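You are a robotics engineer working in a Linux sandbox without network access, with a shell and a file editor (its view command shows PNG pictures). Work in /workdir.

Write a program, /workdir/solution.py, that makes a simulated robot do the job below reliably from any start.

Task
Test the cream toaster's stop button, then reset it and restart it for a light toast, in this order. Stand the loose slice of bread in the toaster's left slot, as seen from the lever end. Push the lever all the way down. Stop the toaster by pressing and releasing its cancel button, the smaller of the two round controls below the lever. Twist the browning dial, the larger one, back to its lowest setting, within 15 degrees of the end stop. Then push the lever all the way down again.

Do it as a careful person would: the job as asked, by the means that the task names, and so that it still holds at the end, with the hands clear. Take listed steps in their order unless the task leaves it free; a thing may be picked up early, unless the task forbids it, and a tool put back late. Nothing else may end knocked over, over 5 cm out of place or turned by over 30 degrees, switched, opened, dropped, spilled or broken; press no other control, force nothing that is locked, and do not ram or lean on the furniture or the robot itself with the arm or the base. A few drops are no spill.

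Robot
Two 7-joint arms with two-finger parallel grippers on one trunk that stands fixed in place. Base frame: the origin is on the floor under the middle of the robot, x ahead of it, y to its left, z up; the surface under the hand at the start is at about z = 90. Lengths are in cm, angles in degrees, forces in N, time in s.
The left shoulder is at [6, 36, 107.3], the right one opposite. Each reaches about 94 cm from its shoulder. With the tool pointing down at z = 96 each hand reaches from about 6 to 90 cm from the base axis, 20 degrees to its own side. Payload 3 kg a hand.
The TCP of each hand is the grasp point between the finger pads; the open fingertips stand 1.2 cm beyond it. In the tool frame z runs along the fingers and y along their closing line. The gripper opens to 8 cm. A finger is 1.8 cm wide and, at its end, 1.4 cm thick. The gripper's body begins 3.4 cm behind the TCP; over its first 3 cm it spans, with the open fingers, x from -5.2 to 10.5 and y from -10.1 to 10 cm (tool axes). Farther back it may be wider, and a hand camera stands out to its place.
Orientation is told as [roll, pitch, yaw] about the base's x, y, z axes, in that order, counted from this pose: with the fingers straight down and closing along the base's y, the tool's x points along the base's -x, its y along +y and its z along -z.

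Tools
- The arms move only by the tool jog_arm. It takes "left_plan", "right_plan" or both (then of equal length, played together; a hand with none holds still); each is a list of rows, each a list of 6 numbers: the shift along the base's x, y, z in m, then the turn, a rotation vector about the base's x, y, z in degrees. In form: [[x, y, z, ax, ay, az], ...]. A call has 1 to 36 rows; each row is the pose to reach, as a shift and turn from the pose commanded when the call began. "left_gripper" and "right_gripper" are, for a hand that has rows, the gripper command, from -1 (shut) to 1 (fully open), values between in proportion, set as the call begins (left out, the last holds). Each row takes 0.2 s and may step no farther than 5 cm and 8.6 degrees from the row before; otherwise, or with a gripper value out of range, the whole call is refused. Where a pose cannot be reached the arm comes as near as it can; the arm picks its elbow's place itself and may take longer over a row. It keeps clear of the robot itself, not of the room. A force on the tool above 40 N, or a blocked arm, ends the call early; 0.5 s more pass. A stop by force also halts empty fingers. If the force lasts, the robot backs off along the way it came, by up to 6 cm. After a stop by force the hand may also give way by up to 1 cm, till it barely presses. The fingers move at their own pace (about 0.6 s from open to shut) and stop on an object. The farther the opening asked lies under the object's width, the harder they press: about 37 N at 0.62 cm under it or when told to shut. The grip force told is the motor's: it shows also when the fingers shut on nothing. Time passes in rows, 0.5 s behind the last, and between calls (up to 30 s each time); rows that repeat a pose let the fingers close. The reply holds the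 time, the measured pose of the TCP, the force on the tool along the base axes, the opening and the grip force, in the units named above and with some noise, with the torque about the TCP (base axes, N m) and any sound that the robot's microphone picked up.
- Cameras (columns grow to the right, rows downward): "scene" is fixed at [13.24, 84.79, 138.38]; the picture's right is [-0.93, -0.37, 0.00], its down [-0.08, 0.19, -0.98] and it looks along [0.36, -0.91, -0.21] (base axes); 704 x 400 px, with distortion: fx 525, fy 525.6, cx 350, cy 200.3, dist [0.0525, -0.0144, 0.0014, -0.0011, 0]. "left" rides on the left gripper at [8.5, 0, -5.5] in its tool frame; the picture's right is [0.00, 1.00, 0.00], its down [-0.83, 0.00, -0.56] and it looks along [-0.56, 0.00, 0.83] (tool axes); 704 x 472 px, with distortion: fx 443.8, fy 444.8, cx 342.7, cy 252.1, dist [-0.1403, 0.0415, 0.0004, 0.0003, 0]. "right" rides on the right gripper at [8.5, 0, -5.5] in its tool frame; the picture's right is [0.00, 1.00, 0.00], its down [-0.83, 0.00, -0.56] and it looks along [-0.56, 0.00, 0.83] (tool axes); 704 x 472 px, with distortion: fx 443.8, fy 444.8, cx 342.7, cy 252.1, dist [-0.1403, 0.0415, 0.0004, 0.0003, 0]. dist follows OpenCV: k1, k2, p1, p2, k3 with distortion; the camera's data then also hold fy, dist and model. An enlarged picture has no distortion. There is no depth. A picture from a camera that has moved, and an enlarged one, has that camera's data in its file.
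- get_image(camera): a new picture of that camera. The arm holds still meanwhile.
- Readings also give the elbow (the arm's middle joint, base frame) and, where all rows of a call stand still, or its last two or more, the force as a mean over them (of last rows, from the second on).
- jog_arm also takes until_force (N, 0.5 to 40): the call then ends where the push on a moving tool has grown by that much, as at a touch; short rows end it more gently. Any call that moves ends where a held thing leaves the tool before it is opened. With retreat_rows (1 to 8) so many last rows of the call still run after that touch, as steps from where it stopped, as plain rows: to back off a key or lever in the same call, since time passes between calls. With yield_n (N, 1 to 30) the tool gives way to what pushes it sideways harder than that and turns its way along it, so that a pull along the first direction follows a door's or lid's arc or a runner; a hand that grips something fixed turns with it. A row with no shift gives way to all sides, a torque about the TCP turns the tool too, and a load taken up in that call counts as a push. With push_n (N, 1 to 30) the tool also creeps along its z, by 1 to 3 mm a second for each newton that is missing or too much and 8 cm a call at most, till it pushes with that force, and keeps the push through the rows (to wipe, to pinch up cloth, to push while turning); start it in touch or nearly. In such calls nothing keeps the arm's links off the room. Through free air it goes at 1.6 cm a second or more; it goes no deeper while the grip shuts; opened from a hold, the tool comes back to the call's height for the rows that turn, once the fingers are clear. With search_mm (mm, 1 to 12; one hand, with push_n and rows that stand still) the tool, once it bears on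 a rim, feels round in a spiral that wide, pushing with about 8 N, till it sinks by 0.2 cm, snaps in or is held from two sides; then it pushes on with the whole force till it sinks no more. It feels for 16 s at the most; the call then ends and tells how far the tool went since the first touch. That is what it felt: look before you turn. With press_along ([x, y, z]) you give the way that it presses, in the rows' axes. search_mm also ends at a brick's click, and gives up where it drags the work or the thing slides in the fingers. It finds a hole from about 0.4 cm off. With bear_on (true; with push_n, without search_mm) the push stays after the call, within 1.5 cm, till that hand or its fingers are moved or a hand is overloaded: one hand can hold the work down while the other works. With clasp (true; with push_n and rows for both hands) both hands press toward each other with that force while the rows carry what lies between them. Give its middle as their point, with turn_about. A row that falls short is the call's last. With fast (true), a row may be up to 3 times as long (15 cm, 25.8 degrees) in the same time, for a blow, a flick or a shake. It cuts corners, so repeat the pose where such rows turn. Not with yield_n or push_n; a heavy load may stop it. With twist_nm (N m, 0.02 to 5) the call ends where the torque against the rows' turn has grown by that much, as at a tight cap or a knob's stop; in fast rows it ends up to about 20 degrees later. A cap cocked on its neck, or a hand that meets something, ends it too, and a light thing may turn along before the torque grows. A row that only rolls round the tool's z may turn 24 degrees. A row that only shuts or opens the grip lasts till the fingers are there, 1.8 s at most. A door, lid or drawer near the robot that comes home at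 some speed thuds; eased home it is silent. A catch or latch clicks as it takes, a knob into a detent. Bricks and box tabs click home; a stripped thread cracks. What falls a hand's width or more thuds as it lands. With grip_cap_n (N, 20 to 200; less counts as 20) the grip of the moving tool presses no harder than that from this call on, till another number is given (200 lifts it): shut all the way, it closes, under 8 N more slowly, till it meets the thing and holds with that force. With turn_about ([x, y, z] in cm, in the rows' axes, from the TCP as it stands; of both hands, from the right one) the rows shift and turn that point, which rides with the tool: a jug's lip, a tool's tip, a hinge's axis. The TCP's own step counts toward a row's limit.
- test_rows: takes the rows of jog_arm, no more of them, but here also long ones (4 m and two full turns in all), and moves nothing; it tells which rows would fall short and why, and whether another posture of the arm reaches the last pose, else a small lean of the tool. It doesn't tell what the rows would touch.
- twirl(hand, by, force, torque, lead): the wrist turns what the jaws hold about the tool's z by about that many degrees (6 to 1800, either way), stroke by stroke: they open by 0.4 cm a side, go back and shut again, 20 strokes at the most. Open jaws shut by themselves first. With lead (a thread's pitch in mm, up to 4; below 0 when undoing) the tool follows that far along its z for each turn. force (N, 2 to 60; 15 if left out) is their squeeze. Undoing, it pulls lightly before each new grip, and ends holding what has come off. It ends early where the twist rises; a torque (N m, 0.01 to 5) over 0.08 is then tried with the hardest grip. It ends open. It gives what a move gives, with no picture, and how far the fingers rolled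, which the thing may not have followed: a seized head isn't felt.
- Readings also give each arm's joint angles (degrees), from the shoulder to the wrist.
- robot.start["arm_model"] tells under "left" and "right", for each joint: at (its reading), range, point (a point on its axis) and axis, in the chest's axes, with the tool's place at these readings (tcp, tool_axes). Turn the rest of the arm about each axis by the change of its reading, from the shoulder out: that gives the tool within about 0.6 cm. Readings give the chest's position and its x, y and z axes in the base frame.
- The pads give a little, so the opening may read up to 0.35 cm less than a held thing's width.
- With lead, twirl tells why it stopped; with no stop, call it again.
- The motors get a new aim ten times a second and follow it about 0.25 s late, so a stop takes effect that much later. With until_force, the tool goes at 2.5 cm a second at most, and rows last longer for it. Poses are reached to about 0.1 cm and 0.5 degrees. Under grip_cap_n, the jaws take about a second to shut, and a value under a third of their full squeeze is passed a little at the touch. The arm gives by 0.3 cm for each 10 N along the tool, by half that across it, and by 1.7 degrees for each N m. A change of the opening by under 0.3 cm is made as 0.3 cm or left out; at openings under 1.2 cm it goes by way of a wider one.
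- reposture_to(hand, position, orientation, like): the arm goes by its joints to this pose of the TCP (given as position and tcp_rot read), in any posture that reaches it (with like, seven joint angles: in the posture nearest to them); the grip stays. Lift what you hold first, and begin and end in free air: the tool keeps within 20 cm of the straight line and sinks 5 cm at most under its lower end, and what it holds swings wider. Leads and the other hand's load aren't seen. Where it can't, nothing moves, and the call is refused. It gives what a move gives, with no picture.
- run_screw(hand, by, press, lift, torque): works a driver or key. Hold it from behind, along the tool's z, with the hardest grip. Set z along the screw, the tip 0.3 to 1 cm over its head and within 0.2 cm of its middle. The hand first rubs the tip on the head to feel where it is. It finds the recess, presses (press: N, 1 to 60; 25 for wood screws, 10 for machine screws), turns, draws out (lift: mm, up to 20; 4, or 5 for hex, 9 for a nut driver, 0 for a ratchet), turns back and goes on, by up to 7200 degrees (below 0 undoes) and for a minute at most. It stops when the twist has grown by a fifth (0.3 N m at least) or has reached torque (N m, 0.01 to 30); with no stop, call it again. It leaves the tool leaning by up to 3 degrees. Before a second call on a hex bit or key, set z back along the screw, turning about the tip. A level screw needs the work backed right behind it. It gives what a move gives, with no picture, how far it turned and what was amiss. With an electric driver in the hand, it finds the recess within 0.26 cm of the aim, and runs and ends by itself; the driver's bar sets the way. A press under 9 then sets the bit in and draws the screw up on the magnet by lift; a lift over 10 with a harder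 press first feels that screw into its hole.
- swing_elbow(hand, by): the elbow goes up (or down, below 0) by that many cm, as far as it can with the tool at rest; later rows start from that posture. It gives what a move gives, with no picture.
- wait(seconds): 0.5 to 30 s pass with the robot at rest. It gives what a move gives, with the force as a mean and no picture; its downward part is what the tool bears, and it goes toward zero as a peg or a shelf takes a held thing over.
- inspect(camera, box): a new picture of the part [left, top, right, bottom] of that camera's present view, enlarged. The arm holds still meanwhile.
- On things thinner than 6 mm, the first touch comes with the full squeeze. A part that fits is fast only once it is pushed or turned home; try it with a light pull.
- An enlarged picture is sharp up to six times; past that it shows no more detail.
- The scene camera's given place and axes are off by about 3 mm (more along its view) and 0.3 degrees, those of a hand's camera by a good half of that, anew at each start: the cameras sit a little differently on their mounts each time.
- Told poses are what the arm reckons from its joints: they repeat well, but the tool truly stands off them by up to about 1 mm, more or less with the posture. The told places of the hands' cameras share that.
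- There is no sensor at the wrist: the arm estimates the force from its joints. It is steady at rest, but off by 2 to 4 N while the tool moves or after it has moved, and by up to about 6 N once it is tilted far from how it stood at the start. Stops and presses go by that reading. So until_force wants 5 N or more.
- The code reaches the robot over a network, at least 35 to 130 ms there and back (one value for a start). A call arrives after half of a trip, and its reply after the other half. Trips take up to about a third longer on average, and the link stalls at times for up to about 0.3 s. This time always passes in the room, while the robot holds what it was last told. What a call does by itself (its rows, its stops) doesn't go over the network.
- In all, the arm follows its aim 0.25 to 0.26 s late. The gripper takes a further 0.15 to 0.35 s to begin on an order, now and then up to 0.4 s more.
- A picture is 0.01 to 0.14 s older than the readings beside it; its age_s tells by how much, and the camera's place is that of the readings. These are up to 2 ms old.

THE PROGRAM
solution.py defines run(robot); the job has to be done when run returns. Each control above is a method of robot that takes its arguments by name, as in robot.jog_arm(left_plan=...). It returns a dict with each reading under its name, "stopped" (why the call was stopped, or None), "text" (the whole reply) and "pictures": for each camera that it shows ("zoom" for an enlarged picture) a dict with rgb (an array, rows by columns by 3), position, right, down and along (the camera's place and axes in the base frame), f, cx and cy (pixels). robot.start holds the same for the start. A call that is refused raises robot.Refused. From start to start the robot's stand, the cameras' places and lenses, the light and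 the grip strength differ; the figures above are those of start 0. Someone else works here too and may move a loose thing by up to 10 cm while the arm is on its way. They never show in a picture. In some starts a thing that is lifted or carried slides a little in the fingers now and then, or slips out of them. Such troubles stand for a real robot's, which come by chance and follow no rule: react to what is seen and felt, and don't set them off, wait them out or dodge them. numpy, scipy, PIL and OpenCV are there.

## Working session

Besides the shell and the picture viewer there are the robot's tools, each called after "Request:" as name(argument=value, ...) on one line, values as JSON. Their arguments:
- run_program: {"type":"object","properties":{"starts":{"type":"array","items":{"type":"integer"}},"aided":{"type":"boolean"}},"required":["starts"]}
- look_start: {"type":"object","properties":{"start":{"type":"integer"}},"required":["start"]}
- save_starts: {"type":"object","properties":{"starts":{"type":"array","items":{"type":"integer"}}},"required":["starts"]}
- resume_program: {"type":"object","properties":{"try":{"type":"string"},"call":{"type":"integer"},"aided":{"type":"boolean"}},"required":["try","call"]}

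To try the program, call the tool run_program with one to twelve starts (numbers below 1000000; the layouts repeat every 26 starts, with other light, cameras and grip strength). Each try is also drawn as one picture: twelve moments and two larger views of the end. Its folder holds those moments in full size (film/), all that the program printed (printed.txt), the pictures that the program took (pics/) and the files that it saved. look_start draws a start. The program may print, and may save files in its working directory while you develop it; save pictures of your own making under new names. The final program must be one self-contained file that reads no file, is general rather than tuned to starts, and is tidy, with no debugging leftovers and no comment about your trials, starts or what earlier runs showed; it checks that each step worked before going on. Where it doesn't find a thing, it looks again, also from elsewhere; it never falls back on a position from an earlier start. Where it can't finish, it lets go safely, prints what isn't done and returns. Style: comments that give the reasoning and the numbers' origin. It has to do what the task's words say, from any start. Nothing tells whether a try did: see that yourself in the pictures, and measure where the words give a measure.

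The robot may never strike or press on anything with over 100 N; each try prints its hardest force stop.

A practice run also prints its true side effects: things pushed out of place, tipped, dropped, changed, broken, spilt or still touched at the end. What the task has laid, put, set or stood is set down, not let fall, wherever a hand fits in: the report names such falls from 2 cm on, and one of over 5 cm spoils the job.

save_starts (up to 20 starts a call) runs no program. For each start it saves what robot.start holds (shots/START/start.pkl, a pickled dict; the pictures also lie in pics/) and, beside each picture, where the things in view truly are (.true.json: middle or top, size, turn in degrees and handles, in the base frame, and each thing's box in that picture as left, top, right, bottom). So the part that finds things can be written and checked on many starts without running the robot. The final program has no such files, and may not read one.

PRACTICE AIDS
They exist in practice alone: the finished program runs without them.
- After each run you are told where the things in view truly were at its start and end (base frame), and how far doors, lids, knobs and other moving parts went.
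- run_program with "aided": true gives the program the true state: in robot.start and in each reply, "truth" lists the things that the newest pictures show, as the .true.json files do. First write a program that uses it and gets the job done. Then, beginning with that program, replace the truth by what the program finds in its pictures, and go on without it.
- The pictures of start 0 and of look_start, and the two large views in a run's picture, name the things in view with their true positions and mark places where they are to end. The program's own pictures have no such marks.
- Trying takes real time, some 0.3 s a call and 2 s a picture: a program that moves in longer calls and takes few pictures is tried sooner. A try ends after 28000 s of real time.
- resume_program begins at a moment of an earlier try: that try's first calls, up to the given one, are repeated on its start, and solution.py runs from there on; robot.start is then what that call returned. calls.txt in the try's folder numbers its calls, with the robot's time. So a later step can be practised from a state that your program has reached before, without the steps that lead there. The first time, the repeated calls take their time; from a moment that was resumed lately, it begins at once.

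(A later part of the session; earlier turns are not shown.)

View /workdir/dev/m1.png

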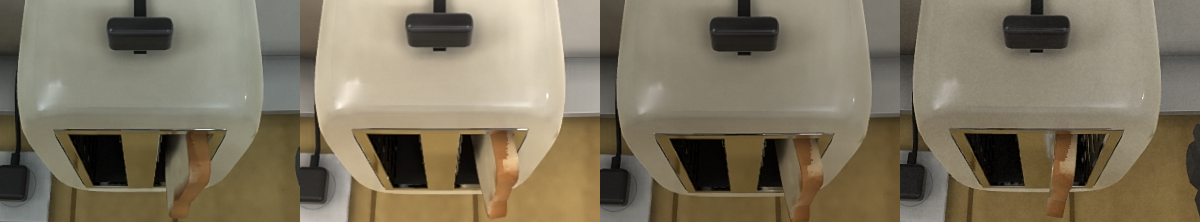

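```bash
cd /workdir/dev; wc -l p1_see.py p2_arm.py p3_job.py; cat p1_see.py
```

```text
  399 p1_see.py
   89 p2_arm.py
  410 p3_job.py
  898 total
"""Load a slice into the toaster, start it, cancel, turn the dial to its lowest, start it again.

The right hand does the work and the left hand's camera watches.  Lengths are in cm, angles in
degrees, forces in N.  Sizes of the toaster, the plate, the slice and the fingers were measured
in rectified camera pictures; where those things stand is found anew from the pictures.
"""
from contextlib import suppress

import cv2
import numpy as np
from scipy.ndimage import map_coordinates
from scipy.spatial.transform import Rotation

X, Y, Z = np.eye(3)
COUNTER = 90.0                            # height of the work top, as the task gives it
DOWN = np.diag([-1.0, 1.0, -1.0])         # the tool's axes at roll = pitch = yaw = 0
CAMERA_AT = np.array([8.5, 0.0, -5.54])   # a hand camera's place in the tool frame
CAMERA_AXES = np.array([[0, 1, 0], [-0.8272, 0, -0.5619], [-0.5619, 0, 0.8272]])  # and its axes

# The toaster's own frame: origin on the counter under the middle of the lever end, x along the
# slots, y to the left as seen from that end.
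TOASTER_TOP = 19.0
SLOT_FROM, SLOT_TO, SLOT_Y, SLOT_HALF = 5.1, 21.8, 2.8, 1.6
CARRIAGE = 12.0                           # what the slice stands on while the lever is up
SLIT_HALF, SLIT_FOOT = 0.35, 7.1          # the black slit that the lever runs in
LEVER_UP, LEVER_TRAVEL = 16.3, 7.6        # middle of the paddle, which stands out 2.6
BUTTON = np.array([-0.5, 3.0, 3.8])       # middle of its face; 1.3 across
DIAL = np.array([-1.35, -3.0, 3.8])       # middle of its face; 2.4 across

PLATE_RADIUS = 8.15
PLATE_RINGS = ((7.66, 1.95), (7.06, 1.77))  # radius and height of its two painted rings
SLICE_THICK = 1.4
CRUMB = ((-4.6, -4.3), (4.2, -4.3), (5.0, -3.2), (5.0, 2.7), (4.3, 3.2), (4.2, 4.7), (1.4, 4.7),
         (0.7, 3.8), (-4.8, 3.8), (-5.0, -2.2))   # border of the slice's pale face, anticlockwise
CRUST = 0.6                               # width of the brown margin round it


class Trouble(Exception):
    """A step cannot be finished."""


# ---------------------------------------------------------------------------------- geometry

def unit(v):
    return np.asarray(v, float) / np.linalg.norm(v)


def turn(axis, degrees):
    return Rotation.from_rotvec(unit(axis) * np.radians(degrees)).as_matrix()


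def heading(v):
    return np.degrees(np.arctan2(v[1], v[0]))


def tilted(pitch, yaw=0.0):
    """Tool axes with the fingers raised by pitch from straight down, towards the heading yaw."""
    return turn(Z, yaw) @ turn(Y, -pitch) @ DOWN


def lattice(*ranges):
    return np.stack(np.meshgrid(*ranges, indexing="ij"), -1).reshape(-1, len(ranges))


def placed(poses, points):
    """Points of a thing on the counter in the base frame, for each of its poses (x, y, yaw)."""
    x, y, yaw = (np.asarray(poses, float)[..., k, None] for k in range(3))
    a, b, c = np.atleast_2d(points).T
    cos, sin = np.cos(np.radians(yaw)), np.sin(np.radians(yaw))
    return np.stack([x + cos * a - sin * b, y + sin * a + cos * b, COUNTER + c + 0 * x], -1)


def level(v):
    return v * (1, 1, 0)


def refine(score, guess, span, rounds=5, steps=9, shrink=0.45):
    """Maximise score on a shrinking grid, which unlike a gradient copes with picture grain."""
    offsets = lattice(*[np.linspace(-s, s, steps) for s in span])
    best = np.asarray(guess, float)
    for k in range(rounds):
        trials = best + offsets * shrink ** k
        values = score(trials)
        best = trials[values.argmax()]
    return best, values.max()


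# ------------------------------------------------------------------------------------ vision

class View:
    """A picture that is read at points in space.

    Its layers are logarithms, so that differences in them don't depend on the exposure:
    light is the brightness, warmth is red over blue, counted from the grey of the counter.
    """

    def __init__(self, picture, shift=0.0, grey=None):
        self.origin = np.array(picture["position"], float) + shift
        self.axes = np.array([picture[k] for k in ("right", "down", "along")], float)
        self.focal = np.array([picture["f"], picture.get("fy", picture["f"])])
        self.centre = np.array([picture["cx"], picture["cy"]])
        self.dist = picture.get("dist", (0.0,) * 5)
        rgb = cv2.GaussianBlur(picture["rgb"].astype(np.float32), (0, 0), 1.0) + 5
        self.light = np.log(rgb.mean(2))
        warmth = np.log(rgb[..., 0] / rgb[..., 2])
        if grey is None:                  # the counter is the commonest colour in a wide view
            counts, levels = np.histogram(warmth, 200, (-0.5, 0.5))
            grey = levels[np.convolve(counts, np.ones(7), "same").argmax()]
        self.grey, self.warmth = grey, warmth - grey

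    def riding_with(self, arm):
        """This view in the frame of that arm's tool, in which a held thing stays put."""
        self.origin, self.axes = (self.origin - arm.tcp) @ arm.axes, self.axes @ arm.axes
        return self

    def pixels(self, points):
        local = (np.asarray(points, float) - self.origin) @ self.axes.T
        depth = np.maximum(local[..., 2], 1e-3)
        a, b = local[..., 0] / depth, local[..., 1] / depth
        k1, k2, p1, p2, k3 = self.dist
        r2 = a * a + b * b
        radial = 1 + r2 * (k1 + r2 * (k2 + r2 * k3))
        uv = np.stack([a * radial + 2 * p1 * a * b + p2 * (r2 + 2 * a * a),
                       b * radial + 2 * p2 * a * b + p1 * (r2 + 2 * b * b)], -1)
        return np.where(r2[..., None] < 1.5, uv * self.focal + self.centre, -1e3)

    def read(self, layer, points):
        """The layer where the points appear; NaN outside the picture."""
        uv = self.pixels(points)
        return map_coordinates(layer, [uv[..., 1], uv[..., 0]], order=1, cval=np.nan)

    def contrast(self, dark, bright):
        """Mean contrast of point pairs.  It saturates, so no single edge outvotes the others."""
        step = self.read(self.light, bright) - self.read(self.light, dark)
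        return np.nan_to_num(np.tanh(step)).mean(-1)


def pairs(edges, reach):
    """Dark and bright points to either side of edges: (from, to, towards bright, number)."""
    middle = np.vstack([np.linspace(a, b, n) for a, b, _, n in edges])
    across = np.vstack([np.tile(unit(d), (n, 1)) for _, _, d, n in edges])
    return middle - reach * across, middle + reach * across


def mount_error(view):
    """How far the hand camera sits off its told place (tool frame), from the open fingers.

    The edges between each dark pad and its white backing show against any background.
    """
    edges = []
    for s in (-1, 1):
        edges += [((0.9, s * 4.91, -0.4), (0.9, s * 4.91, 0.7), s * Y, 5),
                  ((0.9, s * 4.65, -0.74), (0.9, s * 4.1, -1.29), s * Y - Z, 4),
                  ((0.9, s * 4.1, 0.91), (0.9, s * 4.7, 0.91), Z, 4)]
    dark, bright = pairs(edges, 0.1)
    axes = view.axes.T @ CAMERA_AXES
    tcp = view.origin - axes @ CAMERA_AT

    def score(shifts):
        return view.contrast(tcp + (dark - shifts[:, None]) @ axes.T,
                             tcp + (bright - shifts[:, None]) @ axes.T)

    shift, quality = refine(score, np.zeros(3), (0.45, 0.4, 0.6))
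    return shift if quality > 0.4 else np.zeros(3)


def toaster_edges():
    """Outlines of the two slots, the lever's slit and the button: all dark on a bright ground."""
    edges = []
    for s in (-1, 1):
        for side in (-1, 1):
            y = s * SLOT_Y + side * SLOT_HALF
            edges.append(((SLOT_FROM + 1, y, TOASTER_TOP), (SLOT_TO - 1, y, TOASTER_TOP),
                          side * Y, 6))
        for x, out in ((SLOT_FROM, -X), (SLOT_TO, X)):
            edges.append(((x, s * SLOT_Y - 1, TOASTER_TOP), (x, s * SLOT_Y + 1, TOASTER_TOP),
                          out, 3))
        edges.append(((0, s * SLIT_HALF, SLIT_FOOT + 0.4), (0, s * SLIT_HALF, 15), s * Y, 8))
    edges.append(((0, -0.15, SLIT_FOOT), (0, 0.15, SLIT_FOOT), -Z, 3))
    for angle in range(0, 360, 45):
        out = turn(X, angle) @ Z
        rim = BUTTON + 0.25 * X + 0.7 * out
        edges.append((rim, rim, out, 1))
    return edges


def fit_toaster(views, pose):
    """Sharpen a pose (x, y, yaw) that is right to a centimetre.  Returns it and its quality."""
    for reach, span in ((0.4, (1.2, 1.2, 6.0)), (0.15, (0.4, 0.4, 1.5))):
        dark, bright = pairs(toaster_edges(), reach)

        def score(poses):
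            return np.mean([v.contrast(placed(poses, dark), placed(poses, bright))
                            for v in views], 0)

        pose, quality = refine(score, pose, span, 4)
    return pose, quality


def find_toaster(view, *guesses):
    """The toaster's pose, or None.  It may be anywhere in reach, lever end to the robot."""
    dark, bright = [], []
    for s in (-1, 1):
        for x in (6.5, 11, 15.5, 20):
            dark.append((x, s * SLOT_Y, TOASTER_TOP))
            bright.append((x, s * 6.2, TOASTER_TOP))
        for z in (8, 10.5, 13):
            dark.append((0, 0, z))
            bright.append((0, s * 3.5, z))
        dark += [(6.5, s * SLOT_Y, TOASTER_TOP), (20, s * SLOT_Y, TOASTER_TOP), DIAL, BUTTON]
        bright += [(3, s * SLOT_Y, TOASTER_TOP), (23.5, s * SLOT_Y, TOASTER_TOP),
                   (0, 0, 4), (0, s * 3, 7)]
    poses = lattice(np.arange(40, 95, 1.0), np.arange(-55, 55, 1.0), np.arange(-30, 31, 7.5))
    thickened = cv2.erode(view.light, np.ones((7, 7)))      # lest the grid step over the slit
    steps = view.read(view.light, placed(poses, bright)) - view.read(thickened, placed(poses, dark))
    likeliest = poses[np.argsort(-np.nan_to_num(np.tanh(steps)).mean(-1))[:4]]
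    pose, quality = max((fit_toaster([view], guess) for guess in (*guesses, *likeliest)),
                        key=lambda fit: fit[1])
    return pose if quality > 0.2 else None          # clutter gives 0.1, a half hidden toaster 0.3


def crumb_rim(out):
    """Points round the slice's face in its own frame, this far outside the crumb's border."""
    corners = np.pad(CRUMB, ((0, 0), (0, 1)))
    points = []
    for a, b in zip(corners, np.roll(corners, -1, 0)):
        count = int(np.linalg.norm(b - a) / 0.8 + 0.5)
        points += [a + (b - a) * (k + 0.5) / count + out * unit(np.cross(b - a, Z))
                   for k in range(count)]
    return np.array(points)


def border_score(crumb, border, crust, beyond):
    """How well four warmths, read from the inside outwards, look like the crumb's border.

    Strong light bleaches the crumb to the grey of the counter, but in any light it is even and
    the crust is warmer.  One face has little crust; there the step to the background counts.
    """
    steps = np.tanh(np.array([crust - border, abs(beyond - border), abs(crumb - border)]) / 0.15)
    return np.nan_to_num(0.65 * steps[0] + 0.35 * steps[1] - steps[2])


def weaker_part(scores):
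    """The mean without the best quarter, since any straight edge passes for one side."""
    return np.sort(scores, 0)[:len(scores) * 3 // 4].mean(0)


class Slice:
    """A pose of the slice: the middle of the face in view, and axes with z out of that face."""

    def __init__(self, face, axes, scores=None):
        self.face, self.axes, self.scores = face, axes, scores      # scores: along the border
        self.normal = axes[:, 2]
        self.middle = face - self.normal * SLICE_THICK / 2
        self.outline = self.middle + crumb_rim(CRUST) @ axes.T

    def side_facing(self, wish):
        """The outward direction of that edge of the lying slice which points nearest to wish."""
        return max((unit(level(s * self.axes[:, k])) for k in (0, 1) for s in (-1, 1)),
                   key=lambda way: way @ wish)

    def edge(self, way):
        """The middle of the edge that points along way, taken over the width of the fingers."""
        offsets = self.outline - self.middle
        offsets = offsets[np.abs(offsets @ np.cross(Z, way)) < 1.5]
        far = offsets[(offsets @ way).argmax()]
        return self.middle + (far @ way) * way + far[2] * Z

    def fitted(self, views, shift=0.5, tilt=5.0, reach=0.6):
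        """The pose near this one at which the crumb's border best meets the pictures."""
        rims = np.stack([crumb_rim(out) for out in (-reach, 0, reach, CRUST + reach)])

        def posed(changes):
            spins = Rotation.from_rotvec(changes[..., 3:], degrees=True).as_matrix()
            return self.face + changes[..., :3] @ self.axes.T, self.axes @ spins

        def scores(changes):
            faces, spins = posed(changes)
            points = faces[:, None] + rims[:, None] @ spins.transpose(0, 2, 1)
            return np.mean([border_score(*v.read(v.warmth, points)) for v in views], 0)

        change, _ = refine(lambda changes: scores(changes).mean(1), np.zeros(6),
                           [shift] * 3 + [tilt] * 3, rounds=9, steps=3, shrink=0.8)
        return Slice(*posed(change), scores(change[None])[0])

    def shift_in(self, view):
        """How far from this pose the picture shows the slice.  A part of it in view is enough."""
        seen = np.isfinite(view.read(view.light, self.outline))
        now = self.fitted([view], 0.3, 3.0)
        if seen.sum() < 8 or now.scores[seen].mean() < 0.25:
            return np.inf
        angles = (view.pixels(now.outline) - view.pixels(self.outline)) / view.focal
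        depths = (self.outline - view.origin) @ view.axes[2]
        return (np.linalg.norm(angles, axis=1) * depths)[seen].mean()


def find_slice(views, middle, axes, half, least=0.25):
    """The slice within half of middle, roughly in the plane of the axes' x and y, or None.

    A square of such borders is sought in the first view, at every place and angle.  The slice
    can lie on that square in eight ways, of which the best fit to all views is taken.  Its quality
    is up to 0.2 for clutter, 0.3 for a bent slice, 0.45 for its paler face and 0.7 for the other.
    """
    cell = 0.25
    a, b = np.meshgrid(*[np.arange(-h, h, cell) for h in half])
    points = middle + a[..., None] * axes[:, 0] + b[..., None] * axes[:, 1]
    warmth = views[0].read(views[0].warmth, points)

    def moved(layer, offset):
        return cv2.warpAffine(layer, np.column_stack([np.eye(2), -offset[:2] / cell]),
                              layer.shape[::-1])

    sides = []
    for angle in range(0, 360, 10):
        out, along = turn(Z, angle).T[:2]
        border = border_score(*[moved(warmth, r * out) for r in (-1.6, -0.4, 0.5, 1.4)])
        border = np.max([moved(border, r * out) for r in (4.1, 4.55, 5.0)], 0)
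        sides.append(np.mean([moved(border, t * along) for t in np.linspace(-3.3, 3.3, 7)], 0))
    votes = weaker_part(np.reshape(sides, (4, 9, *a.shape)))
    angle, row, column = np.unravel_index(votes.argmax(), votes.shape)
    guesses = [Slice(points[row, column], axes @ turn(Z, 10 * angle + more) * (1, flip, 1))
               for more in range(0, 360, 90) for flip in (-1, 1)]
    best = max((guess.fitted(views) for guess in guesses), key=lambda fit: fit.scores.mean())
    return best.fitted(views, 0.2, 2.5, 0.4) if weaker_part(best.scores) > least else None


def find_plate(view, near):
    """The middle of the plate, found by its dark painted rings within 16 cm of near, or None."""
    around = np.array([turn(Z, a) @ X for a in range(0, 360, 8)])
    rings = np.vstack([around * r + Z * h for r, h in PLATE_RINGS])
    outward = np.vstack([around + 0.5 * Z] * 2) * 0.28

    def score(places):
        at = np.column_stack([places, np.full(len(places), COUNTER)])[:, None] + rings
        line = view.read(view.light, at)
        ridge = np.minimum(view.read(view.light, at + outward),
                           view.read(view.light, at - outward)) - line
        return np.nan_to_num(np.clip(ridge / 0.15, 0, 1)).mean(-1)

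    places = near[:2] + lattice(*[np.arange(-16, 16, 0.2)] * 2)
    middle, quality = refine(score, places[score(places).argmax()], (0.2, 0.2), 2)
    return np.append(middle, COUNTER) if quality > 0.25 else None   # about the share of ring seen


def find_counter_edge(view, y):
    """The x at which the grey top ends in its wooden front, or None.

    The median along 30 cm of the edge passes over a slice or a plate that lies there.
    """
    xs = np.arange(25, 60, 0.1)
    warmth = view.read(view.warmth, lattice(xs, y + np.arange(-12, 18), (COUNTER,)))
    warmth = np.median(np.nan_to_num(warmth).reshape(len(xs), -1), 1)
    wood = np.flatnonzero(warmth > 0.5 * warmth.max())
    return xs[wood[-1]] if warmth.max() > 0.4 else None


def slots_hidden(view, toaster):
    """How many cm of the left and of the right slot are hidden, seen from the left and above."""
    def light(y):
        line = lattice(np.arange(SLOT_FROM + 0.5, SLOT_TO - 0.4, 0.25), (y,), (TOASTER_TOP,))
        return view.read(view.light, placed(toaster, line))

    black = np.median(light(6.2)) - 0.8             # far darker than the cream top beside them
    return [0.25 * np.sum(light(y) > black) for y in (SLOT_Y - 0.8, -SLOT_Y - 1.1)]


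def lever_travel(view, toaster):
    """How far the lever is down: the paddle is the one dark thing beside the slit."""
    travels = np.arange(-0.6, LEVER_TRAVEL + 0.7, 0.1)
    paddle = lattice((-2.0,), (-1.2, -0.8, 0.8, 1.2), LEVER_UP + np.linspace(-0.9, 0.9, 7))
    light = np.array([view.read(view.light, placed(toaster, paddle - t * Z)).mean()
                      for t in travels])
    if np.isnan(light).any() or np.median(light) - light.min() < 0.4:
        return None
    return travels[light.argmin()]


def read_dial(view, toaster):
    """The middle of the dial's face, and its white pointer's angle, clockwise from the top.

    The pointer stands at the top, on the figure 1, when the dial is at its lowest stop.
    """
    axes = turn(Z, toaster[2])
    angles = np.arange(-55, 305)
    spokes = np.array([axes @ turn(X, a) @ Z for a in angles])
    lower = spokes[(angles > 70) & (angles < 290)][::10]    # the knob's side hides the upper rim
    guess = placed(toaster, DIAL)[0]

    def score(shifts):
        at = (guess + shifts @ axes.T[1:])[:, None]
        return view.contrast(at + 1.05 * lower, at + 1.3 * lower)

    shift, quality = refine(score, np.zeros(2), (0.8, 0.8))
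    middle = guess + shift @ axes.T[1:]
    light = view.read(view.light, middle + spokes[:, None] * np.linspace(0.5, 1.0, 6)[:, None])
    light = np.convolve(np.nan_to_num(light).mean(1), np.ones(11) / 11, "same")
    if quality < 0.3 or light.max() - np.median(light) < 0.4:
        return None
    return middle, angles[light.argmax()]
```

```bash
cd /workdir/dev; cat p2_arm.py; cat build.sh; cat x1.py; ls
```

```text
# -------------------------------------------------------------------------------------- arms

class Arm:
    """One arm with its camera, moved to poses in the base frame."""

    def __init__(self, robot, side):
        self.robot, self.side = robot, side
        self.note(robot.start)
        first = View(robot.start["pictures"][side])
        self.grey, self.mount = first.grey, mount_error(first)
        self.first_view = View(robot.start["pictures"][side], self.axes @ self.mount)

    def note(self, reply):
        self.tcp = np.array(reply[self.side + "_position"], float)
        angles = reply[self.side + "_tcp_rot"]
        self.axes = Rotation.from_euler("xyz", angles, degrees=True).as_matrix() @ DOWN
        self.gap = reply[self.side + "_finger_gap"]
        self.reply = reply

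    def move(self, *ways, step=4.0, swing=8.0, gap=None, hold=0, **options):
        """Go straight through the poses (tcp, axes).  Returns why it stopped early, if it did.

        step and swing are the most that one row shifts and turns, so they set the speed.
        """
        poses, (tcp, axes) = [], (self.tcp, self.axes)
        for goal, goal_axes in ways:
            spin = Rotation.from_matrix(goal_axes @ axes.T).as_rotvec(degrees=True)
            count = int(max(np.linalg.norm(goal - tcp) / step, np.linalg.norm(spin) / swing)) + 1
            for share in np.arange(1, count + 1) / count:
                poses.append((tcp + (goal - tcp) * share,
                              Rotation.from_rotvec(spin * share, degrees=True).as_matrix() @ axes))
            tcp, axes = goal, goal_axes
        poses += poses[-1:] * hold
        if gap is not None:
            options[self.side + "_gripper"] = gap / 4 - 1
        for first in range(0, len(poses), 36):
            options[self.side + "_plan"] = [
                [*map(float, (p - self.tcp) / 100),
                 *map(float, Rotation.from_matrix(r @ self.axes.T).as_rotvec(degrees=True))]
                for p, r in poses[first:first + 36]]
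            self.note(self.robot.jog_arm(**options))
            if self.reply["stopped"]:
                break
        return self.reply["stopped"]

    def is_at(self, tcp, axes):
        off = np.degrees(Rotation.from_matrix(axes @ self.axes.T).magnitude())
        return np.linalg.norm(tcp - self.tcp) < 1.0 and off < 4

    def travel(self, *ways, **options):
        """A move through free air, which has to arrive."""
        stopped = self.move(*ways, **options)
        for _ in range(3):
            # The arm's word that a soft thing has left it is not sure; a picture will tell.
            if stopped and "held thing" in stopped:
                stopped = self.move(ways[-1], **options)
        if not self.is_at(*ways[-1]):
            raise Trouble(f"the {self.side} arm did not get through ({stopped or 'out of reach'})")

    def grip(self, gap, **options):
        self.move((self.tcp, self.axes), gap=gap, hold=5, **options)

    def view(self, around=None, half=None):
        """A new picture; enlarged to half cm round a point, if one is given."""
        if around is None:
            picture = self.robot.get_image(camera=self.side)["pictures"][self.side]
        else:
            wide = self.robot.start["pictures"][self.side]
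            local = CAMERA_AXES @ (self.axes.T @ (around - self.tcp) - CAMERA_AT)
            middle = wide["f"] * local[:2] / local[2] + (wide["cx"], wide["cy"])
            reach = wide["f"] * half / local[2]
            box = np.clip([middle - reach, middle + reach], 0, wide["rgb"].shape[1::-1])
            picture = self.robot.inspect(camera=self.side,
                                         box=[int(b) for b in box.ravel()])["pictures"]["zoom"]
        return View(picture, self.axes @ self.mount, self.grey)


def camera_pose(place, axes):
    """The pose of the tool with these axes that has its camera at place."""
    return place - axes @ CAMERA_AT, axes


def aimed_pose(place, target):
    """The pose of the tool that has its camera at place, level and looking at target."""
    sight = unit(target - place)
    lean = np.degrees(np.arccos(-sight[2]) - np.arccos(CAMERA_AXES[2, 2]))
    return camera_pose(place, tilted(lean, heading(sight)))
#!/bin/bash
# build.sh [dbg [extra.py]]
cd /workdir/dev
cat p1_see.py p2_arm.py p3_job.py > ../solution.py
if [ "$1" = dbg ]; then
  echo "_WRAP='mount_error find_toaster find_slice find_plate find_counter_edge lever_travel read_dial slots_hidden'.split()" >> ../solution.py
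  [ -n "$2" ] && cat $2 >> ../solution.py
  cat dbg.py >> ../solution.py
fi
python3 -m py_compile ../solution.py

# ---- practice scenarios (dev only)
def _scenario(job, key):
    R = job.right
    def drop(*p, yaw=0, pitch=44):
        R.travel((job.at(*p), job.facing(pitch, yaw)), step=2.5, swing=5)
        R.grip(3.5)
    def lay(dx, dy, yaw=0):
        # the slice hangs below; tip it over low above the counter
        spot = job.plate + (dx, dy, 0)
        ax = turn(Z, yaw - 35) @ turn(X, 42) @ DOWN
        R.travel((spot + (0, -4.5, 20), ax), step=2.5, swing=5)
        R.travel((spot + (0, -4.5, 8), ax), step=2.5, swing=5)
        R.grip(5.6)
        R.move((R.tcp - 4 * R.axes[:, 2] + (0, -3, 0), R.axes), step=1.5)
        R.move((R.tcp + 12 * Z, R.axes))
    table = {47.15: lambda: drop(-9, -6, 18),
             45.3: lambda: drop(-11, -14, 30, yaw=15),
             59.02: lambda: lay(0, -11, -10),
             55.64: lambda: lay(3, 24, 40),
             46.52: lambda: drop(-8, -2, 32, yaw=45),
             47.73: lambda: lay(0, -14),
             52.91: lambda: lay(0, 19, 20),
             53.91: lambda: drop(-13, -20, 29),
             47.84: lambda: lay(11, 0),
             52.63: lambda: lay(2, -12, 15),
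             61.48: lambda: lay(-5, -7, 30),
             46.51: lambda: drop(-10, -8, 31, yaw=30),
             47.54: lambda: lay(0, 21, 10), 55.95: lambda: lay(0, -14), 48.12: lambda: drop(-10, -8, 20),
             46.7: lambda: lay(1, 20, 0)}
    k = min(table, key=lambda v: abs(v - key))
    _log('SCENARIO', k)
    table[k]()
    _log('SCENARIO END')

def run(robot):
    job = Job(robot)
    ins = job.insert_slice
    first = [True]
    def once():
        if first:
            first.pop()
            _scenario(job, robot.start['left_position'][0])
        ins()
    job.insert_slice = once
    try:
        job.load()
        print('loaded')
    except (Trouble, robot.Refused) as e:
        print('Stopped', e)
        job.let_go()
build.sh
d018.pkl
data.py
dbg.py
e1.py
e2.py
e3.py
e4.py
e5.py
e6.py
e7.py
e8.py
e9.py
fs2.py
fs3.py
lg.sh
lib.py
m1.png
m2.png
mk.sh
mont.py
p1_see.py
p1_v1.py
p1_v3.py
p1_v4.py
p2_arm.py
p3_job.py
p3_v1.py
p3_v2.py
p3_v3.py
r23.pkl
r24.pkl
reach.py
sc.sh
short.sh
summ.py
summ2.py
t1.py
t10.py
t11.py
t12.py
t13.py
t14.py
t15.py
t16.py
t17.py
t18.py
t19.py
t2.py
t20.py
t21.py
t22.py
t23.py
t24.py
t25.py
t3.py
t4.py
t5.py
t6.py
t7.py
t8.py
t9.py
tools.py
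v.sh
x1.py
x2.py
```

```bash
cd /workdir/dev; sed -n 1,330p p3_job.py
```

```text
# --------------------------------------------------------------------------------------- job

OVERHANG = 2.4        # of the slice past a rim: room for a finger, yet too little to droop
PINCH = 0.8           # opening that holds the soft slice at about 1 N, far below what dents it
ENTRY_PITCH = 44.0    # with less pitch the arm cannot reach over a toaster that stands far back
SEATED_PITCH = 37.0   # the same at the foot of the way down
PLATE_BERTH = 15.7    # the plate's radius and half the slice's diagonal
DIP = 0.35            # how deep fingertips go into the crumb to draw the slice, at a few N


class Job:
    def __init__(self, robot):
        self.left, self.right = Arm(robot, "left"), Arm(robot, "right")
        self.toaster = None       # x, y and yaw
        self.plate = -500.0 * Y   # its middle; far out of the way until it is seen
        self.front = None         # x of the counter's edge
        self.slice_at = None      # where the slice last lay
        self.way_back = []        # while the slice may be in the fingers: how it was lifted

    # ---- the toaster's place

    def at(self, *point):
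        """A point of the toaster's frame in the base frame."""
        return placed(self.toaster, point)[0]

    def facing(self, pitch, yaw=0.0):
        return tilted(pitch, self.toaster[2] + yaw)

    def search_toaster(self):
        """Look for it with the left camera from a row of high places."""
        for y, yaw in ((10, 0), (10, -25), (30, 0), (5, -45)):
            self.left.travel((np.array([45.0, y, 130.0]), tilted(10, yaw)))
            self.toaster = find_toaster(self.left.view())
            if self.toaster is not None:
                return
        raise Trouble("the toaster was not found")

    def toaster_stayed(self, view):
        """Find the toaster anew, since it is loose.  Tells whether it stands where it stood."""
        before, now = self.toaster, find_toaster(view, self.toaster)
        if now is not None:
            self.toaster = now
        return now is not None and np.linalg.norm(now[:2] - before[:2]) < 1.0

    def watch_toaster(self):
        """A picture from its left, which shows the slots, the lever end and a held slice."""
        for attempt in range(4):
            if self.toaster is None or attempt == 2:
                self.search_toaster()
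            pose = aimed_pose(self.at(-8, 28, 39), self.at(3, 0, 27))
            if not self.left.is_at(*pose):
                self.left.travel(pose)
            view = self.left.view()
            if self.toaster_stayed(view):
                return view
        raise Trouble("the toaster was lost from sight")

    def slice_stands(self, view):
        """The part that stands out of the left slot hides 11 to 13 cm of it, and not the other."""
        left, right = slots_hidden(view, self.toaster)
        return left > 7 and right < 6

    # ---- finding the slice

    def look_down(self, target):
        """The right camera looks at target from above, with the fingers clear of the toaster."""
        place = np.array([min(target[0] - 6, 62), target[1], COUNTER + 30])
        tcp, axes = camera_pose(place, tilted(-12))
        above = level(self.right.tcp) + max(self.right.tcp[2], tcp[2] - 4) * Z
        self.right.travel((above, self.right.axes), (tcp, axes), gap=8)
        return self.right.view()

    def spot_slice(self, view):
        """Note where a wide view shows the slice, anywhere that the right hand can work."""
        bread = find_slice([view], np.array([58, -25, COUNTER + 2]), np.eye(3), (30, 48))
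        self.slice_at = bread and bread.middle

    def survey(self):
        """The lying slice, seen from close above.  Where it is not, wide looks are tried."""
        for y in (None, -30, -10, -55):
            if y is not None:
                self.right.travel((np.array([42.0, y, 130.0]), DOWN), gap=8)
                self.spot_slice(self.right.view())
            for _ in range(3):
                if self.slice_at is None:
                    break
                aim = level(self.slice_at) + (COUNTER + 2) * Z
                view = self.look_down(aim)
                bread = find_slice([view], aim, np.eye(3), (18, 22))
                self.slice_at = bread and bread.middle
                if bread and np.linalg.norm(bread.middle - aim) < 4:
                    plate = find_plate(view, bread.middle)
                    self.plate = self.plate if plate is None else plate
                    return bread
        raise Trouble("the slice was not found")

    # ---- taking it: it is wider than the grip, so one edge is first made to overhang

    def push_slice(self, bread, way, distance):
        """Slide the slice along way with the shut fingers, which skim the plate 3 mm clear."""
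        rear = bread.edge(-way)
        sole = lattice((-0.9, 0.9), (-1.2, 0.0, 1.2), (1.2,))
        outside = np.clip(rear[2] - COUNTER - 1.4, 0, 2.4)      # just under the rear edge

        def pose(along):
            spot = rear + along * way
            # Leaning forward lifts the fingers' heel off the rim's slope behind the slice.
            lean = np.interp((self.plate - spot) @ way, (-1, 2.5, 4.5, 8, 9.5), (0, 5, 14, 14, 0))
            axes = tilted(lean, heading(-way))
            tcp = spot - axes @ (0.9, 0, 1.2)
            corners = tcp + sole @ axes.T
            radii = np.linalg.norm(level(corners - self.plate), axis=1)
            ground = np.interp(radii, (5.0, 7.8, 8.7, 9.5), (0.95, 2.4, 2.4, outside))
            tcp = tcp + Z * ((COUNTER + ground - corners[:, 2]).max() + 0.3)
            return tcp, axes @ turn(Z, 180 * (way[0] > 0.75))   # the wrist cannot face backwards

        tcp, axes = pose(-0.5)
        self.right.travel((tcp + 5 * Z, axes), gap=0)
        if bread.shift_in(self.right.view()) > 1.0:
            return
        if not self.right.move((tcp, axes), step=1.0, until_force=6):
            # The soft edge gives by about 0.3 before the slice follows.
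            self.right.move(*map(pose, np.arange(distance + 0.3, -0.5, -0.7)[::-1]),
                            step=0.8, until_force=8)
            self.slice_at = bread.middle + distance * way
        self.right.move((self.right.tcp - 0.7 * way + 2 * Z, self.right.axes), step=1.0)

    def draw_slice(self, bread, goal, spin):
        """Draw the slice round the plate to goal with two fingertips on top, turning it by spin."""
        offsets = level(np.linspace(bread.middle, goal, 16) - self.plate)
        radii = np.linalg.norm(offsets, axis=1)
        berths = np.maximum(radii, np.minimum(radii[0] + 1.2 * np.arange(16), PLATE_BERTH))
        path = level(self.plate) + offsets * (berths / radii)[:, None]
        # The middle of a slice that leans on the rim sinks as it is drawn off.
        tops = COUNTER + SLICE_THICK + np.interp(berths, (8, 11, 14), (2.0, 1.0, 0.0))
        # The hand needs 8 cm before the toaster, and it turns only on the later part of the way.
        touch = -X * np.clip(bread.middle[0] + 8 - self.toaster[0], 0, 2.5)
        yaws = spin * np.clip(np.linspace(-0.5, 1.1, 16), 0, 1)
        # At this pitch the tips reach 1.3 below the TCP.
        poses = [(spot + turn(Z, yaw) @ touch + (top + 1.3 - DIP) * Z, tilted(10, yaw))
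                 for spot, yaw, top in zip(path, yaws, tops)]
        tcp, axes = poses[0]
        self.right.travel((level(tcp) - 3 * X + self.right.tcp[2] * Z, axes), gap=3)
        if self.right.move((tcp + 6 * Z, axes), until_force=8):
            raise Trouble("the slice lies out of the hand's reach")
        if bread.shift_in(self.right.view()) > 1.5:
            return
        if not self.right.move((tcp, axes), step=0.8, until_force=6):
            self.right.move(*poses[1:], step=0.8, swing=4, until_force=8)
            self.slice_at = self.right.tcp
        self.right.move((self.right.tcp + 3 * Z, self.right.axes), step=1.0)

    def scoop_slice(self, bread, way, height):
        """Put one finger under the overhanging edge, pinch the slice and hang it upright.

        The hand is 20 cm wide, so the counter lets it lean only 42 degrees from upright.  It comes
        35 degrees askew, so that the slice later hangs level from a hand that reaches forward.
        """
        edge = level(bread.edge(way)) + (COUNTER + height) * Z
        edge -= 1.3 * np.cross(Z, way)                      # the askew fingers end up mid-edge
        axes = turn(Z, heading(-way) - 125) @ turn(X, 42) @ DOWN
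        across = axes[:, 1]
        tcp = edge + 0.6 * axes[:, 2] + 2.8 * across        # the edge meets the lower pad's root
        self.right.travel((tcp + 3 * way + 9 * Z, axes), gap=5.6)
        if bread.shift_in(self.right.view()) > 1.0:
            return
        if self.right.move((tcp + 3 * way, axes), step=1.5, until_force=7):
            return
        tcp, under = tcp - 0.6 * way + 1.8 * Z, tcp
        self.right.move((under, axes), (tcp, axes), step=0.6)
        self.right.move((tcp - 0.5 * across, axes), step=0.2, gap=3)
        self.right.grip(PINCH)
        tcp, upright = self.right.tcp, tilted(35, heading(-way) - 90)
        lift = [(tcp - 2 * way + 4 * Z, axes), (tcp - 4 * way + 12 * Z, upright)]
        above = level(lift[-1][0]) + (COUNTER + 28) * Z, upright
        self.way_back = [above, *lift[::-1], (tcp - 2 * way + 2.5 * Z, axes)]
        self.right.travel(*lift, step=1.0, swing=4)
        self.right.travel(above, step=2.5)

    def take_from_plate(self, bread):
        """One step towards a pinch at the plate's right rim, where the hand has most room."""
        way = bread.side_facing(-Y)
        edge = bread.edge(way) - self.plate
        aside = edge @ np.cross(Z, way)
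        missing = OVERHANG + np.sqrt(max(PLATE_RADIUS ** 2 - aside ** 2, 0)) - edge @ way
        if abs(aside) > 2.5:
            self.push_slice(bread, -np.sign(aside) * np.cross(Z, way), abs(aside))
        elif not -1.2 < missing < 0.6:
            self.push_slice(bread, np.sign(missing) * way, max(abs(missing), 1.3))
        else:
            self.scoop_slice(bread, way, 2.5)               # the height of the rim

    def take_from_counter(self, bread):
        """One step towards a pinch at the counter's front edge, to one side of the plate."""
        for x in (40, 33, 50):
            if self.front is None:
                self.front = find_counter_edge(self.look_down((x, -25)), -25)
        if self.front is None:
            raise Trouble("the counter's edge was not found")
        # This near the trunk the wrist reaches the pinch only for a slice that is turned 20
        # degrees to the left and does not lie straight before the shoulder.
        wish = turn(Z, 20) @ -X
        lane = max(self.plate[1] + PLATE_BERTH, -18)
        if bread.middle[1] < self.plate[1] - 3:
            lane = self.plate[1] - PLATE_BERTH
        way = bread.side_facing(wish)
        spin = heading(-wish) - heading(-way)
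        x = self.front - OVERHANG - 0.2 - wish[0] * (bread.edge(way) - bread.middle) @ way
        if abs(bread.middle[0] - x) > 0.6 or abs(bread.middle[1] - lane) > 2 or abs(spin) > 8:
            self.draw_slice(bread, np.array([x, lane, COUNTER]), spin)
        else:
            self.scoop_slice(bread, way, -0.3)

    def take_slice(self):
        """Look before each step, since the slice may have been moved or not have followed."""
        for _ in range(10):
            bread = self.survey()
            if np.linalg.norm(level(bread.middle - self.plate)) < PLATE_RADIUS + 0.8:
                self.take_from_plate(bread)
            else:
                self.take_from_counter(bread)
            if self.way_back:
                return
        raise Trouble("the slice could not be picked up")

    def put_back(self):
        """Open the fingers only low over where the slice was taken, in case they still have it."""
        way_back, self.way_back = self.way_back, []
        if way_back:
            above = level(self.right.tcp) + max(self.right.tcp[2], COUNTER + 30) * Z
            self.right.travel((above, self.right.axes), way_back[0], step=2.5, swing=5)
            self.right.travel(*way_back[1:], step=1.5, swing=5)
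            self.right.grip(5.6)
            self.right.move((self.right.tcp - 5 * self.right.axes[:, 2], self.right.axes), step=1.5)

    # ---- loading it

    def measure_held(self):
        """The held slice in the tool frame, or None if the fingers are empty.

        The pinch twists it by some degrees, so it is shown to the left camera at two angles.
        """
        views = []
        for yaw in (45, 0):
            self.right.travel((self.at(-8, -2, 32), self.facing(ENTRY_PITCH, yaw)),
                              step=2.5, swing=5, hold=2)
            views.append(self.left.view(self.right.tcp - 3.5 * Z, 10).riding_with(self.right))
        below = self.right.axes.T @ (-4.5 * Z)
        return find_slice(views[::-1], below + PINCH / 2 * Y, turn(X, -90), (11, 11), 0.33)

    def slot_pose(self, bread, pitch, lowest):
        """The tool's pose that has the held slice in line with the left slot, this far down."""
        axes = turn(Z, 90 - heading(tilted(pitch) @ bread.normal)) @ tilted(pitch)
        points = bread.outline @ axes.T
        # The fingers are too thick for the slot, and their tips reach 1.5 below the TCP.
        z = max(lowest - points[:, 2].min(), TOASTER_TOP + 1.8)
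        inside = points[points[:, 2] < max(points[:, 2].min() + 4, TOASTER_TOP + 1 - z)]
        x = SLOT_FROM + 1.0 + max(4.2, -inside[:, 0].min())
        y = SLOT_Y - (inside[:, 1].min() + inside[:, 1].max()) / 2
        return self.at(x, y, z), turn(Z, self.toaster[2]) @ axes

    def insert_slice(self):
        """Lower the slice into the left slot, one corner first, and let go on the carriage."""
        # A shift since it was measured is a slide; the slot forgives one of about a centimetre.
        for slack in (0.6, 0.8, 1.0, 1.0):
            self.watch_toaster()
            bread = self.measure_held()
            if bread is None:
                return
            over = self.slot_pose(bread, ENTRY_PITCH, TOASTER_TOP + 1.3)
            self.right.travel(over, step=2.5, hold=2)
            view = self.left.view()
            if not self.toaster_stayed(view) or bread.shift_in(view.riding_with(self.right)) > slack:
                continue
            down = [self.slot_pose(bread, pitch, lowest) for pitch, lowest in
                    zip(np.linspace(ENTRY_PITCH, SEATED_PITCH, 5),
                        np.linspace(TOASTER_TOP - 0.5, CARRIAGE + 0.1, 5))]
            self.right.move(*down, step=0.6, until_force=7)
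            if self.right.is_at(*down[-1]):
                self.right.grip(3.5)
                self.way_back = []
                self.right.travel((self.right.tcp - 2 * self.right.axes[:, 2], self.right.axes),
                                  (self.at(2, SLOT_Y, 28), self.facing(ENTRY_PITCH)), step=1.5)
                return
            self.right.travel(over, step=1.0)

    def load(self):
        self.toaster = find_toaster(self.left.first_view)
        self.watch_toaster()
        self.spot_slice(self.right.first_view)
        for _ in range(4):
            self.take_slice()
            self.insert_slice()
            self.put_back()
            if self.slice_stands(self.watch_toaster()):
                return
        raise Trouble("the slice did not get into the slot")

    # ---- the controls

    def read_lever(self):
        """How far the lever is down, and the left camera's view.  Both views place the toaster."""
        for _ in range(3):
            self.right.travel(self.reading_pose(), gap=8)
            side = self.watch_toaster()
            if self.right.is_at(*self.reading_pose()):
                front = self.right.view()
                self.toaster = fit_toaster([side, front], self.toaster)[0]
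                travel = lever_travel(front, self.toaster)
                if travel is not None:
                    return travel, side
        raise Trouble("the lever was not found")

    def reading_pose(self):
        return aimed_pose(self.at(-21, 0, 27), self.at(0, 0, 13))

    def push_lever(self):
        """Press the paddle down with the shut fingers, and see that it stays there."""
        if not self.slice_stands(self.read_lever()[1]):
            raise Trouble("the slice no longer stands in the slot")
        for force in (9, 16, 25):
            # At this pitch the tips pass 0.4 clear of the toaster, and they bear on the paddle
            # with the TCP 1.6 over its middle.
            axes, foot = self.facing(55), LEVER_UP - LEVER_TRAVEL + 1.6
            self.right.travel((self.at(-4, 0, LEVER_UP + 4), axes),
                              (self.at(-1.95, 0, LEVER_UP + 3), axes), gap=0, grip_cap_n=200)
            if self.right.gap > 0.5:
                self.right.grip(0)
```

```bash
cd /workdir/dev; sed -n 331,800p p3_job.py
```

```text
            self.right.move((self.at(-1.95, 0, foot + 0.3), axes), step=0.8, hold=1)
            self.right.move((self.at(-1.95, 0, foot - 1.0), axes), step=0.15, until_force=force)
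            self.right.move((self.at(-2.3, 0, foot + 1.5), axes), (self.at(-8, 0, foot + 3), axes),
                            step=1.5)
            travel, side = self.read_lever()
            if travel > LEVER_TRAVEL - 0.8:
                if self.slice_stands(side):
                    raise Trouble("the slice did not sink with the lever")
                return
        raise Trouble("the lever does not stay down")

    def cancel(self):
        """Press the button with one fingertip, the other in free air, until the lever is up."""
        for force in (10, 18, 28):
            axes, ahead = self.facing(45), self.facing(90)[:, 2]
            tcp = self.at(*BUTTON) + 0.1 * Z - axes @ (-0.8, -2.2, 1.1)   # that tip's front edge
            self.right.travel((tcp - 6 * ahead + 3 * Z, axes), (tcp - 1.2 * ahead, axes), gap=3)
            # The button sinks 0.2, and the arm gives by up to 0.3 for each 10 N.
            self.right.move((tcp + (0.3 + force / 25) * ahead, axes), step=0.15, until_force=force)
            self.right.move((tcp - 6 * ahead + Z, axes), step=1.5)
            if self.read_lever()[0] < 1.0:
                return
        raise Trouble("the button did not release the lever")

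    def dial_pose(self, middle, twist, back):
        """The fingers either side of the dial, turned about its axis.  The hand leans to clear
        the counter."""
        ahead = self.facing(90)[:, 2]
        axes = turn(ahead, twist) @ self.facing(42)
        return middle - back * ahead - axes @ (0, 0, 0.3), axes

    def reset_dial(self):
        """Turn the dial anticlockwise to its stop, reading its pointer before and after."""
        middle = self.at(*DIAL)
        for _ in range(8):
            self.right.travel(self.dial_pose(middle, 0, 5), gap=4.2)
            reading = read_dial(self.right.view(), self.toaster)
            if reading is None:
                self.read_lever()
                middle = self.at(*DIAL)
                continue
            middle, angle = reading
            if angle < 7:                           # half of the 15 degrees that the task allows
                return
            # Past 20 degrees either way an end of the hand would touch the counter.
            strokes = int(np.ceil(angle / 38))
            half = (angle + 2) / strokes / 2
            self.right.travel(self.dial_pose(middle, half, 2))
            for _ in range(strokes):
                self.right.move(self.dial_pose(middle, half, 0.05), step=0.6, until_force=7)
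                self.right.grip(0, grip_cap_n=20)
                self.right.move(*[self.dial_pose(middle, a, 0.05)
                                  for a in np.linspace(half, -half, 9)[1:]], twist_nm=0.7)
                self.right.grip(4.2)
                self.right.move(*[self.dial_pose(middle, a, 0.4) for a in (0, half)])
        raise Trouble("the dial did not reach its stop")

    def let_go(self):
        """Lay down what may be held, open the fingers and back away along them."""
        self.put_back()
        self.right.grip(max(self.right.gap, 4.2))
        self.right.move((self.right.tcp - 8 * self.right.axes[:, 2], self.right.axes), step=1.5)


def run(robot):
    job = Job(robot)
    steps = [("stand the slice in the left slot", job.load),
             ("push the lever down", job.push_lever),
             ("press cancel", job.cancel),
             ("turn the dial to its lowest", job.reset_dial),
             ("push the lever down again", job.push_lever)]
    for number, (_, step) in enumerate(steps):
        try:
            step()
        except (Trouble, robot.Refused) as reason:
            print(f"Stopped: {reason}.  Not done: " + "; ".join(n for n, _ in steps[number:]))
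            with suppress(Trouble, robot.Refused):
                job.let_go()
            return
    print("Done.")
```

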